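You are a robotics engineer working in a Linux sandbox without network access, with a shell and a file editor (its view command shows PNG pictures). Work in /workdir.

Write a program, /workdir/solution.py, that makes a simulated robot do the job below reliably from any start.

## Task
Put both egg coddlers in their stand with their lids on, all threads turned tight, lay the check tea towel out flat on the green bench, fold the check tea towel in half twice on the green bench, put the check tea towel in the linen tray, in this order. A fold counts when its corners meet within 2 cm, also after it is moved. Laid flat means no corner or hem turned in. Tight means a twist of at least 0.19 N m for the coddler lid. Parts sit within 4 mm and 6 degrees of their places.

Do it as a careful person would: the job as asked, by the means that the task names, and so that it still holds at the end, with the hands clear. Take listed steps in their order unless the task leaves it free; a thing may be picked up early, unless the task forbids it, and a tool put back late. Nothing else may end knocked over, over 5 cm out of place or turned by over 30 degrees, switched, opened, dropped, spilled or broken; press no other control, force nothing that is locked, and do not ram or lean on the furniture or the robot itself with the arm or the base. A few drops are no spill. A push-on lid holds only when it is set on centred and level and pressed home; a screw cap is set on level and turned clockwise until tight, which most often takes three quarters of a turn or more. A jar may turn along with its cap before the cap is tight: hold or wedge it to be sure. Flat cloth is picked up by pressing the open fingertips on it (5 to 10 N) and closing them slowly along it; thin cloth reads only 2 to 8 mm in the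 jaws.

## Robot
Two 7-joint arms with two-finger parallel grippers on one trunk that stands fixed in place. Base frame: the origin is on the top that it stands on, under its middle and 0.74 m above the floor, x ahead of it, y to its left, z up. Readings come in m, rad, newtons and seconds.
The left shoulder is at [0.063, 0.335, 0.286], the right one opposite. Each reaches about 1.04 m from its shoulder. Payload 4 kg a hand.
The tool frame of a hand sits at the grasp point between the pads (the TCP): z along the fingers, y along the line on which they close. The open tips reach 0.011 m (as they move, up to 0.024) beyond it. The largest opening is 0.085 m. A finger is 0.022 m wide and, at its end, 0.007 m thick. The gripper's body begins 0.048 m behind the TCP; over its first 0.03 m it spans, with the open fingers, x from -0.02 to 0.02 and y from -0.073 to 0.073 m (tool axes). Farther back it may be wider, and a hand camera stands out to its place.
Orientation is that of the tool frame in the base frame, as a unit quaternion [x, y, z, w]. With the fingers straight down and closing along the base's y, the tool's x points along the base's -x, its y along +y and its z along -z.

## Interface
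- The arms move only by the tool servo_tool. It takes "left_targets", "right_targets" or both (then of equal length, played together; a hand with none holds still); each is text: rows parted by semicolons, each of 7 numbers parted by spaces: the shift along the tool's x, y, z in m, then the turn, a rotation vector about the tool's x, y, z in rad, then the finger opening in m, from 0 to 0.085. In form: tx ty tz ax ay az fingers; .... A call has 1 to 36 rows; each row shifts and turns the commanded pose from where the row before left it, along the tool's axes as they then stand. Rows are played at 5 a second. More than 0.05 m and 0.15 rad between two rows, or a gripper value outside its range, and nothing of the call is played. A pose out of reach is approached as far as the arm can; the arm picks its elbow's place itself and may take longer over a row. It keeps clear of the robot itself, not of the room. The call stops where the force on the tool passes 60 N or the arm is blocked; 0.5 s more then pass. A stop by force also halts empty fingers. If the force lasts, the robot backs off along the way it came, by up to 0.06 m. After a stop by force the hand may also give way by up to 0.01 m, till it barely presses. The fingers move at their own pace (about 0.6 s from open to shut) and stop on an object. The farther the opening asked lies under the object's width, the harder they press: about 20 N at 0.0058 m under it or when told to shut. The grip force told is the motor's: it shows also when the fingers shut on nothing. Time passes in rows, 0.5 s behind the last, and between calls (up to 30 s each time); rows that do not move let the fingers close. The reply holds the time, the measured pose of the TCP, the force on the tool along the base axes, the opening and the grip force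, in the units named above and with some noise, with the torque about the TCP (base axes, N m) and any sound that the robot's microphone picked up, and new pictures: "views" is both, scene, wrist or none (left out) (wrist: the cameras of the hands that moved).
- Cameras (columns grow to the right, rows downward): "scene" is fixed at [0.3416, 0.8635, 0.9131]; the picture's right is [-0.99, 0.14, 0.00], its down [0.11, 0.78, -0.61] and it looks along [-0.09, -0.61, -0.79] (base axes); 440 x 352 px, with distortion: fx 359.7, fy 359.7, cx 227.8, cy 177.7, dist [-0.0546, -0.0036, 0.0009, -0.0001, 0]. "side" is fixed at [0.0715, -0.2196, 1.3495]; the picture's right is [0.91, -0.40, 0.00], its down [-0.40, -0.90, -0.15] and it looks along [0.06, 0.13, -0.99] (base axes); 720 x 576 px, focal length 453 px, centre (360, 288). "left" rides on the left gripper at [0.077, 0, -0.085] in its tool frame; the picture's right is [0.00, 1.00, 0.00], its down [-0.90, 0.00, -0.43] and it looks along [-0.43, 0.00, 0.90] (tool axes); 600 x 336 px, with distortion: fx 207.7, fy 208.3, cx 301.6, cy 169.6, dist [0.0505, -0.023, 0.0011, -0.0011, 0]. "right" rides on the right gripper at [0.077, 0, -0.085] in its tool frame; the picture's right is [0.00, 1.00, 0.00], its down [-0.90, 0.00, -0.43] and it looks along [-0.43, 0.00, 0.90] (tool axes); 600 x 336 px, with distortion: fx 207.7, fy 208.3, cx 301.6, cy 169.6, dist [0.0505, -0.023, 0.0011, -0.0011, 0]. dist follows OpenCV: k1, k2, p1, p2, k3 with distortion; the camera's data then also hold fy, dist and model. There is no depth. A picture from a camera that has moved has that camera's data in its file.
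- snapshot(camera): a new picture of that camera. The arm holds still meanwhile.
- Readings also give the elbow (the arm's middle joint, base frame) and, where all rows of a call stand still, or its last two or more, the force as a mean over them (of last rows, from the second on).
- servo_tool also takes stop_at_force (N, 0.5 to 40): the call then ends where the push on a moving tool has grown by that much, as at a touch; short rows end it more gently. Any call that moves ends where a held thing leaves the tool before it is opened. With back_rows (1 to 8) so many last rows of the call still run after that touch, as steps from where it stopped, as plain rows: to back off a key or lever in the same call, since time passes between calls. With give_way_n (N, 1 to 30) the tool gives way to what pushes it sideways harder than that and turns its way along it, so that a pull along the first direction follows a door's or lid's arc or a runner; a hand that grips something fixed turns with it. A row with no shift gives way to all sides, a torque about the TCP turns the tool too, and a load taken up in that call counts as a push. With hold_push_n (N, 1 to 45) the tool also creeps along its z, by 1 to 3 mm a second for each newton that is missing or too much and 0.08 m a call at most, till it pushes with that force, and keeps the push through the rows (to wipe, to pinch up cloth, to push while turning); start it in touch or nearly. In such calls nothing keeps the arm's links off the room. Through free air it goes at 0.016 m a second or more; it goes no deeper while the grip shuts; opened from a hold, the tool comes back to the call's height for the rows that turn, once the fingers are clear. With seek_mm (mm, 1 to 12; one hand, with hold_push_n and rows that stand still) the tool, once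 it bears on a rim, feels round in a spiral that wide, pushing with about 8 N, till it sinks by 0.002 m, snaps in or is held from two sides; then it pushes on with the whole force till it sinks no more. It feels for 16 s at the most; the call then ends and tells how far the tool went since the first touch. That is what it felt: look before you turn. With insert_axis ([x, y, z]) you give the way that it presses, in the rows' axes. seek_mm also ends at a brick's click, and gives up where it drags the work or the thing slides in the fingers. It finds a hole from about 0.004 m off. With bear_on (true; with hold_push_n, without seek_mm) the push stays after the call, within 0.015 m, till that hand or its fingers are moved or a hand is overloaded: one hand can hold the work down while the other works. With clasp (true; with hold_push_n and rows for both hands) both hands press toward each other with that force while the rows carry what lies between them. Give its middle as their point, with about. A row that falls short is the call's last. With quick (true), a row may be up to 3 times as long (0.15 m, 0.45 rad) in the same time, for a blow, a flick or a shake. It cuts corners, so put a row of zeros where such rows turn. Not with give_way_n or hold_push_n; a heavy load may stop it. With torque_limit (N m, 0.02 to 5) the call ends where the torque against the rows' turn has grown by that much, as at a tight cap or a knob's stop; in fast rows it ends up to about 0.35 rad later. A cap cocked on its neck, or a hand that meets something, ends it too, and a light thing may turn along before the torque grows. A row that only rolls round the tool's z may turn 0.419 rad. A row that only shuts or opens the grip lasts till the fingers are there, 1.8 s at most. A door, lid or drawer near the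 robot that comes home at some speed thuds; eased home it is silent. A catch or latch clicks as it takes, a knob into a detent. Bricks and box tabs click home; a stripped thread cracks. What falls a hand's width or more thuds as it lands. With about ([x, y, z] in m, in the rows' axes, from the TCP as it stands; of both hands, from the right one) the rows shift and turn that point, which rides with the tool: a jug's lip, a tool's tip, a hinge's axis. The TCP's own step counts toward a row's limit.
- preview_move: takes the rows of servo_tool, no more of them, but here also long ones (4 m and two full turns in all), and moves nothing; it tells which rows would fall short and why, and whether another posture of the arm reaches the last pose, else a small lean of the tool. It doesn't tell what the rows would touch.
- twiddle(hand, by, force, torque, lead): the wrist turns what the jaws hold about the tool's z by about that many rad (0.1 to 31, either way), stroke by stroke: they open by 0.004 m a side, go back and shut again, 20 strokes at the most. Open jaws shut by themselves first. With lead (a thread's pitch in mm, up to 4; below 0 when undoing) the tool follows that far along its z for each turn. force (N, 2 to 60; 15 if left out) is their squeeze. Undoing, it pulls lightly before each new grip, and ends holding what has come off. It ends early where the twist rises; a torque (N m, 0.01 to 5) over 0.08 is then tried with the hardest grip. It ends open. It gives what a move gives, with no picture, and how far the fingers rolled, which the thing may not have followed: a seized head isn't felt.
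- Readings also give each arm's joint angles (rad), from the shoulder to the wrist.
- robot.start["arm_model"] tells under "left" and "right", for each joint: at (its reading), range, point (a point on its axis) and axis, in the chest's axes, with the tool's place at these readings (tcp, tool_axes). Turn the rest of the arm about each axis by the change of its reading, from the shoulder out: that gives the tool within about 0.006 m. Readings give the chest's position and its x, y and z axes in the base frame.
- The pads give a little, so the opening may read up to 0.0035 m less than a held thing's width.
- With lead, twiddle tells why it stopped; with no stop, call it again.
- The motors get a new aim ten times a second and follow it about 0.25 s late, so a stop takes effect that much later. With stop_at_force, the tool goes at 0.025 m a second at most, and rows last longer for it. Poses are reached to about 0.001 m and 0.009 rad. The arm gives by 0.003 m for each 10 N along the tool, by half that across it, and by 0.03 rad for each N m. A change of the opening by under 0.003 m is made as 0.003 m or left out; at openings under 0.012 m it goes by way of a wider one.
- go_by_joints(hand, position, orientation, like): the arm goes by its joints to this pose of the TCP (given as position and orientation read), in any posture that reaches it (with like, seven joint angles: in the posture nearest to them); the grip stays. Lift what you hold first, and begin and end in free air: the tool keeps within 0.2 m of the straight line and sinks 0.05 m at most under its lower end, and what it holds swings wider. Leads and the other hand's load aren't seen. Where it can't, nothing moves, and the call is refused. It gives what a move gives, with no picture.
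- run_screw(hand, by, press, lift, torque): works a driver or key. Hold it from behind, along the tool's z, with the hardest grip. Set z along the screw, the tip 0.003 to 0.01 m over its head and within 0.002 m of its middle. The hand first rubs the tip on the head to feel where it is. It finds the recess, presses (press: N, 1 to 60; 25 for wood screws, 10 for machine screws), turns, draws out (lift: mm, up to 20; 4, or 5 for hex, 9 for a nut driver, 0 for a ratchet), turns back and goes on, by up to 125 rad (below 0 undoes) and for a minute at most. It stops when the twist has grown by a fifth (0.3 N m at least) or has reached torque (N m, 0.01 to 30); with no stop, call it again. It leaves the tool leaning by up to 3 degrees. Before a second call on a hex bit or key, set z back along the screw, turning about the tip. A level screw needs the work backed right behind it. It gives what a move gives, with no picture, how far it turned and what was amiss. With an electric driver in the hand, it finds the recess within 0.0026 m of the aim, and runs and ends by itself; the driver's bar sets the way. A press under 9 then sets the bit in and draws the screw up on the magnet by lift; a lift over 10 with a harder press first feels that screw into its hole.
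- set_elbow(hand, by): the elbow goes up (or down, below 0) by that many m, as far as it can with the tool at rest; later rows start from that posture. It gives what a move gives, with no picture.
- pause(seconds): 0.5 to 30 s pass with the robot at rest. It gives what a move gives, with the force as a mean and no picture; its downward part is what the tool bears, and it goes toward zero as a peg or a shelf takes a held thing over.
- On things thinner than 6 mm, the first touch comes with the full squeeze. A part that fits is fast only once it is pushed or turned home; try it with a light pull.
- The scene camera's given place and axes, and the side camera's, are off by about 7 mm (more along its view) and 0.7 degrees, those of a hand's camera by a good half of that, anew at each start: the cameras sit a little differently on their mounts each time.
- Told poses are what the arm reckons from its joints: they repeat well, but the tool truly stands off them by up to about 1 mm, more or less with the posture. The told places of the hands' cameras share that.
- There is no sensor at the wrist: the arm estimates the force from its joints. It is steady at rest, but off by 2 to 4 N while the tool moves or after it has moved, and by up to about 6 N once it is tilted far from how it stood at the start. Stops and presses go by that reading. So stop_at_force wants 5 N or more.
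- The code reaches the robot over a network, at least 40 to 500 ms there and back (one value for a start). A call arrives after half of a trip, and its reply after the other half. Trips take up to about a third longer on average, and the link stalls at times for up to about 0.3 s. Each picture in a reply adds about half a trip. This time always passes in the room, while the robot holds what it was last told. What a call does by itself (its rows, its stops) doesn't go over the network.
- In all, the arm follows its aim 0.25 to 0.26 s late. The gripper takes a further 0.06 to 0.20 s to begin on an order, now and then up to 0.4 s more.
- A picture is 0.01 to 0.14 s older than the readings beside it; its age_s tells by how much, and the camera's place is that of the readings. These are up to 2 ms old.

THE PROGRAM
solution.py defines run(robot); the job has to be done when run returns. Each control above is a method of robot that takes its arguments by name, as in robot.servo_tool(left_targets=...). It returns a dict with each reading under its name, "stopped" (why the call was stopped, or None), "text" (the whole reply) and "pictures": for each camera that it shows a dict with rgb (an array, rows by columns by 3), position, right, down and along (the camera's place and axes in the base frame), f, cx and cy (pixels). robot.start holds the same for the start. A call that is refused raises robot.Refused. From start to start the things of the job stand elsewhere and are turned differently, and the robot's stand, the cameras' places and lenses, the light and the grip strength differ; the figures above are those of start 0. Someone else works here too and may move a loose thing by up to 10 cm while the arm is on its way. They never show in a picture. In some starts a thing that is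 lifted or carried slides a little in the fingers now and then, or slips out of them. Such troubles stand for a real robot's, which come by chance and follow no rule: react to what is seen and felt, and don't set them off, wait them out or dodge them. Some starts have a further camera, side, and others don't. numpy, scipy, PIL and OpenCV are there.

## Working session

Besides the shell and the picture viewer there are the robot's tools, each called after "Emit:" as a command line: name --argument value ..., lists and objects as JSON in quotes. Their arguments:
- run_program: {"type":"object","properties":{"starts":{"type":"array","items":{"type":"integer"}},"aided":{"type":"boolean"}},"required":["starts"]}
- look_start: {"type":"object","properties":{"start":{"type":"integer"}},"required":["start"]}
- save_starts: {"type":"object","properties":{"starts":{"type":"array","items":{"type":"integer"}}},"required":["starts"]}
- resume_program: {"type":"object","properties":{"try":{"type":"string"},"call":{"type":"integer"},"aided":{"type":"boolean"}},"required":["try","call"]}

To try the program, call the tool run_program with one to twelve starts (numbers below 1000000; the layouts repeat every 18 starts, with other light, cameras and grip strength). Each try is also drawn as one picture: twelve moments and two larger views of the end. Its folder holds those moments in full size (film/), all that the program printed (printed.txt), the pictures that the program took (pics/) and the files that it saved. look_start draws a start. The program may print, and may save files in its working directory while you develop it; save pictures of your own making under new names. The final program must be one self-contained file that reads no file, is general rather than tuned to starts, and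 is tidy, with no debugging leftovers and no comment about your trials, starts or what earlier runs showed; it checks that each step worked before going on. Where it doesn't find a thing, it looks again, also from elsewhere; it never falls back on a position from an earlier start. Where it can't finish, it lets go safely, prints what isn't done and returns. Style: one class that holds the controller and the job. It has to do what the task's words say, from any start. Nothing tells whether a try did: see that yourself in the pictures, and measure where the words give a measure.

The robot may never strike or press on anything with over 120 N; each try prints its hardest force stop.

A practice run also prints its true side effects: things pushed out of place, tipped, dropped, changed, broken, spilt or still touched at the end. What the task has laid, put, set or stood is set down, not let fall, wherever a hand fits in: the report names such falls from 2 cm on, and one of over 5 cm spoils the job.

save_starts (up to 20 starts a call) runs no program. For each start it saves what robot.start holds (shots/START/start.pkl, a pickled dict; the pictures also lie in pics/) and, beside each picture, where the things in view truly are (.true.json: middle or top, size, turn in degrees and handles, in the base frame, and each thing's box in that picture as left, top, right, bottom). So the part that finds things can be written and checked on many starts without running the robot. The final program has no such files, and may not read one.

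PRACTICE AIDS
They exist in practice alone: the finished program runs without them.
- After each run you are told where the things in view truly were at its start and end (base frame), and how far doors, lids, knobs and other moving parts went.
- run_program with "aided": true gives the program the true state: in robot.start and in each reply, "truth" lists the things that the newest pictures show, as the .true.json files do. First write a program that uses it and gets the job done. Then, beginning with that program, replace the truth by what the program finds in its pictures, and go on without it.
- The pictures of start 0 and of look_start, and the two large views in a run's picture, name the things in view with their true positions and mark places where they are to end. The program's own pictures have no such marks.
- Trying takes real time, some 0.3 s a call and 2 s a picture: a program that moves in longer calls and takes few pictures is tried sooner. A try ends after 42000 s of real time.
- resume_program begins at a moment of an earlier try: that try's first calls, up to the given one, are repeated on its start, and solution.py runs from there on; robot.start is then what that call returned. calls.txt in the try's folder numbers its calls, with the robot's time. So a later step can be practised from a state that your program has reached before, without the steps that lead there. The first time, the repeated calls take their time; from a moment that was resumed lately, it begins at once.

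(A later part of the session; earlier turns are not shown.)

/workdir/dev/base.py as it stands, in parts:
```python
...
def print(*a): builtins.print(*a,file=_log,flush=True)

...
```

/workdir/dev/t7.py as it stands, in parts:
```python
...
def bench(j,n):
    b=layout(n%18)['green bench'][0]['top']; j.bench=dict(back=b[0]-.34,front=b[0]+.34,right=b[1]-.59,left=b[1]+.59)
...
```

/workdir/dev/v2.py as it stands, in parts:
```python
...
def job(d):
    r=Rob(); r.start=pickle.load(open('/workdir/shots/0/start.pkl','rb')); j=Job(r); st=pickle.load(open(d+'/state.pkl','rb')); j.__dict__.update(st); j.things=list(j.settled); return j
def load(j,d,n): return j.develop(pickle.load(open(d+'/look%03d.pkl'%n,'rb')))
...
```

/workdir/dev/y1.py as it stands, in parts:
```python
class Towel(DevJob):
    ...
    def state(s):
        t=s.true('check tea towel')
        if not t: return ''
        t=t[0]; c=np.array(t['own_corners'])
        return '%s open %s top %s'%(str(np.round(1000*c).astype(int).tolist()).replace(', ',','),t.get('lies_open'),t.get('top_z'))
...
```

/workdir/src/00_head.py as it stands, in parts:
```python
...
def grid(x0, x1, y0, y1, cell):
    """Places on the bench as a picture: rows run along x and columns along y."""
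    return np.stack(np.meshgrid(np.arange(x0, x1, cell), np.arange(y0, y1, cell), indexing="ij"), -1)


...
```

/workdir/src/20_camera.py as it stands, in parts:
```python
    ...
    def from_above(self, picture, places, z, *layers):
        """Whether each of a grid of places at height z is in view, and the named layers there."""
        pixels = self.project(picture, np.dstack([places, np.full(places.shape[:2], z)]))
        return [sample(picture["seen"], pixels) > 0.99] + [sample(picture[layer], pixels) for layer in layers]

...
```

View /workdir/view/a.png

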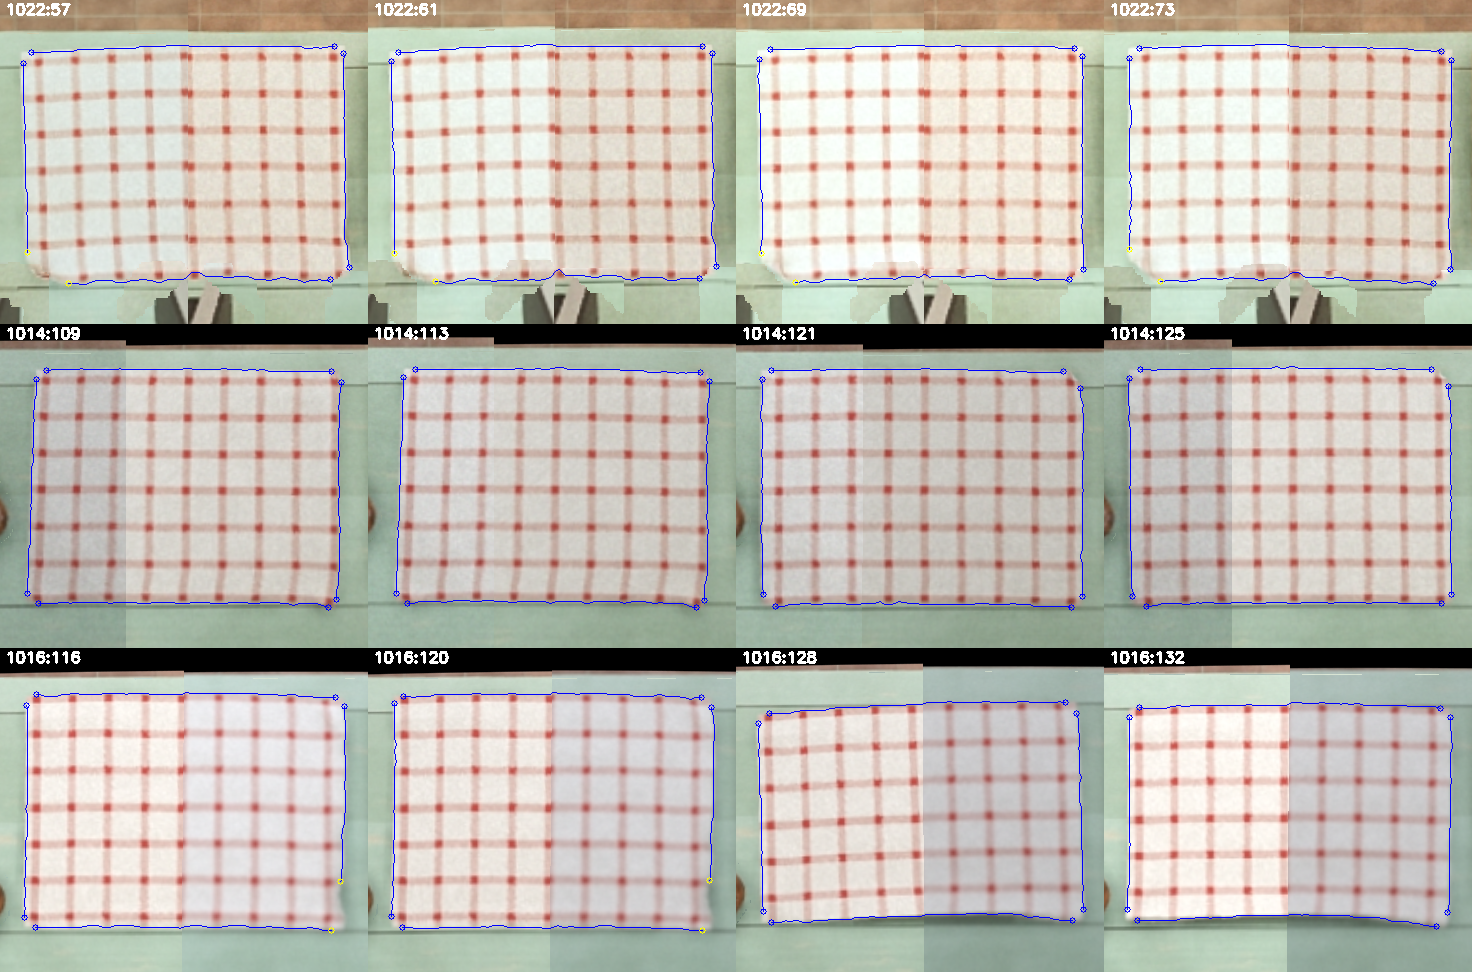

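```bash
cd /workdir; cat > /tmp/p.py <<'E'
import sys; sys.argv=['x']
exec(open('/workdir/dev/v2.py').read().split("if __name__")[0])
np.set_printoptions(precision=2,suppress=True,linewidth=200)
for d,n in (('043_start329',38),('043_start338',23),('040_start1022',57),('040_start1014',121)):
    d='/workdir/runs/'+d; j=job(d); P=[load(j,d,k) for k in (n-1,n)]; F=j.bench['front']; print(d,F,j.lane)
    for p in P:
        pl=grid(F-.034,F+.01,j.lane-.1,j.lane+.1,.002); v=j.from_above(p,pl,.002,'pale','warm','rgb')
        print(' pale',v[1].mean(1)); print(' G',v[3][...,1].mean(1).astype(int), p['glare'])
E
python3 /tmp/p.py
```

```text
/workdir/runs/043_start329 0.5890000000000003 -0.019999999999999796
 pale [0.25 0.27 0.27 0.25 0.22 0.2  0.19 0.18 0.16 0.13 0.08 0.05 0.06 0.08 0.12 0.15 0.16 0.17 0.17 0.17 0.17 0.17 0.17]
 G [177 170 169 175 194 212 219 220 220 214 201 197 189 148 121 116 116 116 115 115 114 114 113] 0.0
 pale [0.21 0.24 0.26 0.27 0.27 0.24 0.22 0.19 0.18 0.18 0.17 0.09 0.   0.   0.   0.   0.   0.   0.   0.   0.   0.   0.  ]
 G [200 182 169 165 167 179 198 211 215 216 214 110   0   0   0   0   0   0   0   0   0   0   0] 0.0
/workdir/runs/043_start338 0.4810000000000002 0.03500000000000025
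 pale [0.16 0.16 0.16 0.16 0.15 0.15 0.16 0.16 0.18 0.2  0.23 0.24 0.22 0.17 0.1  0.05 0.03 0.02 0.03 0.04 0.05 0.07 0.11]
 G [204 203 203 203 203 204 204 204 198 178 161 157 159 167 176 182 186 188 188 175 136  98  88] 0.0
 pale [0.15 0.15 0.15 0.15 0.15 0.16 0.16 0.18 0.21 0.24 0.25 0.23 0.17 0.1  0.05 0.02 0.02 0.02 0.03 0.05 0.09 0.12 0.14]
 G [195 195 195 195 195 195 195 188 167 151 147 149 156 166 172 175 176 177 158 116  84  79  80] 0.0
/workdir/runs/040_start1022 0.4770000000000002 0.04000000000000026
 pale [0.15 0.16 0.18 0.19 0.2  0.19 0.18 0.16 0.15 0.14 0.12 0.1  0.07 0.04 0.03 0.03 0.03 0.03 0.03 0.04 0.04 0.05 0.06]
 G [220 210 196 185 181 185 198 212 220 224 224 219 212 208 208 208 209 211 212 213 209 186 148] 0.0
 pale [0.16 0.18 0.2  0.2  0.2  0.18 0.16 0.14 0.13 0.12 0.1  0.07 0.04 0.03 0.02 0.03 0.03 0.03 0.03 0.04 0.04 0.05 0.07]
 G [203 189 179 175 180 192 209 218 220 219 216 210 204 205 205 206 207 208 210 209 185 139 128] 0.0
/workdir/runs/040_start1014 0.5730000000000003 -0.1399999999999999
 pale [0.2  0.23 0.25 0.27 0.26 0.23 0.2  0.18 0.16 0.15 0.13 0.09 0.05 0.04 0.03 0.03 0.04 0.04 0.04 0.04 0.05 0.06 0.09]
 G [193 174 164 161 164 176 195 206 209 210 206 198 191 192 193 194 195 196 198 198 199 194 164] 0.0
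 pale [0.21 0.24 0.26 0.26 0.25 0.22 0.19 0.17 0.16 0.14 0.12 0.08 0.06 0.05 0.05 0.05 0.05 0.05 0.05 0.05 0.05 0.07 0.09]
 G [174 159 151 149 154 169 185 193 195 194 191 181 179 180 182 183 184 184 184 185 185 174 138] 0.0
```

```bash
cd /workdir; grep -n "def find_bench" -A34 src/20_camera.py | cut -c1-170; grep -n "find_bench\|self.bench =" src/*.py; grep -n "def get_ready" -A32 src/20_camera.py src/30_coddlers.py | cut -c1-190; python3 - <<'E'
import glob,pickle
for r in ('038','039','040','041','042','043'):
    o=[]
    for d in sorted(glob.glob('/workdir/runs/%s_start*'%r)):
        try: F=pickle.load(open(d+'/state.pkl','rb'))['bench']['front']
        except Exception: continue
        o.append('%s:%+d'%(d.split('start')[-1],round(1000*((F-.45)%.05-.025))))
    print(r,' '.join(o))
E
```

```text
src/10_motion.py:19:        self.bench = {"back": -0.1, "front": 0.7}
src/20_camera.py:169:        self.bench = {"back": front - BENCH_DEPTH, "front": front, "right": ys.min() + 0.008, "left": ys.max() - 0.008}
src/20_camera.py:269:    def get_ready(self):
src/20_camera.py-270-        """Bring both arms into their working posture, and calibrate their cameras on the towel."""
src/20_camera.py-271-        self.overview = []
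src/20_camera.py-272-        for hand in reversed(HANDS):
src/20_camera.py-273-            self.unwind(hand, self.rest(hand))
src/20_camera.py-274-            self.overview.append(self.look(hand))
src/20_camera.py-275-        self.measure_bench(self.overview)
src/20_camera.py-276-        places = grid(-0.3, 0.7, -0.8, 0.9, CELL)
src/20_camera.py-277-        cloth = self.cloth_map(self.overview, places)
src/20_camera.py-278-        middle = places[cloth].mean(0) if cloth.any() else np.array([0.3, 0.0])
src/20_camera.py-279-        for hand, first in zip(reversed(HANDS), self.overview):
src/20_camera.py-280-            outward = bearing(middle - self.base[hand])
src/20_camera.py-281-            pictures = [first]
src/20_camera.py-282-            for height in (0.2, 0.25):
src/20_camera.py-283-                for turn, tilt, aside in ((-1.5, 0.45, 0.03), (0, -0.1, -0.02), (1.5, 0.45, 0.03), (0, 0.7, 0.12)):
src/20_camera.py-284-                    if self.travel(hand, self.viewpoints(middle, height, outward + turn, tilt, aside), needed=False):
src/20_camera.py-285-                        pictures.append(self.look(hand))
src/20_camera.py-286-                if self.calibrate(pictures):
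src/20_camera.py-287-                    break
src/20_camera.py-288-            if hand == "right":
src/20_camera.py-289-                self.park(hand)
src/20_camera.py-290-
src/20_camera.py-291-    @staticmethod
src/20_camera.py-292-    def viewpoints(place, height, yaw, tilt, short):
src/20_camera.py-293-        """Poses of about this yaw, best first, whose TCP stays this far short of being above the place."""
src/20_camera.py-294-        yaws = yaw + np.array([0, 0.3, -0.3, 0.6, -0.6])
src/20_camera.py-295-        return stance(place - short * heading(yaws), height, yaws, tilt)
src/20_camera.py-296-
src/20_camera.py-297-    def survey(self):
src/20_camera.py-298-        """Find everything on the bench, from more and more sides till nothing is missing."""
src/20_camera.py-299-        self.park("right")
src/20_camera.py-300-        pictures = [self.look("right")]
src/20_camera.py-301-        for poses in SURVEY:
038 235:+0 236:+4 237:+0 238:+0 239:+2 240:+2 242:+2 244:+2 247:-2 248:-2 249:+2 251:+0
039 252:-2 255:+4 258:-2 259:+2 261:-2 262:+2 263:-2 265:+2 266:+2 268:-2 269:+0
040 1008:-2 1009:+0 1010:+0 1011:+0 1012:+4 1013:-2 1014:-2 1016:-2 1021:-2 1022:+2 1023:-2 1025:+0
041 288:+6 290:+4 292:+4 293:+6 294:+2 296:-2 297:-2 298:+2 301:+2 302:+6 303:+10 304:+2
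042 306:-2 308:+4 310:+4 311:+6 312:+6 314:+2 315:+2 316:-2 319:+2 320:+2 321:+2 322:+2
043 324:+2 326:-4 328:+4 329:+14 330:+2 332:+2 333:-2 334:+6 337:-2 338:+6 339:+2 340:+2
```

```bash
cd /workdir; grep -n "def measure_bench" -A26 src/20_camera.py | cut -c1-170; grep -n "measure_bench" src/*.py; grep -n "def inside_bench" -A6 src/20_camera.py; sed -n 297,331p src/20_camera.py
```

```text
163:    def measure_bench(self, pictures):
164-        places = grid(0.26, 0.7, -0.8, 0.9, CELL)
165-        pale, count = self.mosaic(pictures, places, 0, "pale")
166-        bare = (np.hypot(pale, self.mosaic(pictures, places, 0, "warm")[0]) < 0.11) & (count > 0)
167-        bare = ndimage.binary_opening(bare, np.ones((9, 9)))
168-        front, ys = places[bare.sum(1) > 60, 0, 0].max() - 0.007, places[0, bare.any(0), 1]
169-        self.bench = {"back": front - BENCH_DEPTH, "front": front, "right": ys.min() + 0.008, "left": ys.max() - 0.008}
170-
171-    def inside_bench(self, places):
172-        """How far these places lie inside the bench's edges."""
173-        x, y = places[..., 0], places[..., 1]
174-        return np.min([x - self.bench["back"], self.bench["front"] - x,
175-                       y - self.bench["right"], self.bench["left"] - y], axis=0)
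176-
177-    def search(self, kind, pictures, most):
178-        """Up to this many things of a kind that the pictures may show, each with its score."""
179-        places = grid(-0.3, 0.7, -0.8, 0.9, CELL)
180-        layer, z = LOOKS[kind]
181-        evidence, count = self.mosaic(pictures, places, z, layer)
182-        known = np.float32((self.inside_bench(places) > 0.005) & (count > 0))
183-        evidence = np.float32(evidence * known)
184-        yaws = np.arange(0, np.pi, np.pi / 24) if kind in ("stand", "tray") else [0.0]
185-        half = int(norm(SHAPES[kind][:, :2]).max() / CELL) + 6
186-        responses = []
187-        for yaw in yaws:
188-            inside = np.zeros((2 * half + 1,) * 2, np.uint8)
189-            outline = self.points(dict(kind=kind, at=(0, 0), z=0, yaw=yaw))[:, 1::-1] / CELL + half
src/20_camera.py:163:    def measure_bench(self, pictures):
src/20_camera.py:275:        self.measure_bench(self.overview)
src/20_camera.py:303:            self.measure_bench(pictures + self.overview)
171:    def inside_bench(self, places):
172-        """How far these places lie inside the bench's edges."""
173-        x, y = places[..., 0], places[..., 1]
174-        return np.min([x - self.bench["back"], self.bench["front"] - x,
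175-                       y - self.bench["right"], self.bench["left"] - y], axis=0)
176-
177-    def search(self, kind, pictures, most):
    def survey(self):
        """Find everything on the bench, from more and more sides till nothing is missing."""
        self.park("right")
        pictures = [self.look("right")]
        for poses in SURVEY:
            pictures += self.view_from("left", poses)
            self.measure_bench(pictures + self.overview)
            self.sort_out(pictures)
            if self.all_found():
                return
        raise RuntimeError("some of the things cannot be found")

    def hide(self, picture, things):
        """Count the parts of a picture that show the floor, or these things, as unseen."""
        height, width = picture["seen"].shape
        origin, rays = self.rays(picture, grid(1.5, height, 1.5, width, 4)[..., ::-1])
        inside = self.inside_bench(origin + origin[2] * rays / np.maximum(-rays[..., 2:], 0.01))
        picture["seen"] *= cv2.resize(inside, (width, height)) > -0.006
        hidden = np.zeros((height, width), np.uint8)
        for thing in things:
            hull = cv2.convexHull(self.project(picture, self.points(thing)))
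            if abs(hull).max() < FAR:
                cv2.fillConvexPoly(hidden, np.int32(hull), 1)
        picture["seen"] *= 1 - cv2.dilate(hidden, np.ones((7, 7)))

    def locate(self, thing, picture, held=None):
        """Sharpen a thing's place from a close picture. It has to be where it was thought to be."""
        self.hide(picture, [other for other in self.things + [held] if other and other["kind"] in BULK
                            and norm(other["at"] - thing["at"]) > 0.02 and not (self.taken and other is self.taken[0])])
        seen = dict(thing)
        if self.fit(seen, [picture]) < 0.15 or norm(seen["at"] - thing["at"]) > 0.015:
            self.settled = [] if thing["kind"] == "stand" else self.settled
            raise RuntimeError(f"the {thing['kind']} is not where it was")
        thing.update(seen)
```

```bash
cd /workdir && wc -l src/*.py && cat build.sh final.sh
```

```text
   168 src/00_head.py
   274 src/10_motion.py
   331 src/20_camera.py
   276 src/30_coddlers.py
   110 src/40_seeing.py
   286 src/45_cloth.py
   405 src/50_towel.py
    22 src/90_run.py
  1872 total
#!/bin/bash
# build.sh [dev files...] : concatenates src/*.py (and dev overrides) into solution.py
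cd /workdir; cat src/*.py "$@" > solution.py
#!/bin/bash
# final.sh : the final solution.py = src without the dev notes
cd /workdir; cat src/*.py | grep -v '^ *self\.note(' > solution.py; python3 -m py_compile solution.py && grep -c note solution.py; awk 'length>120' solution.py; wc -l solution.py
```

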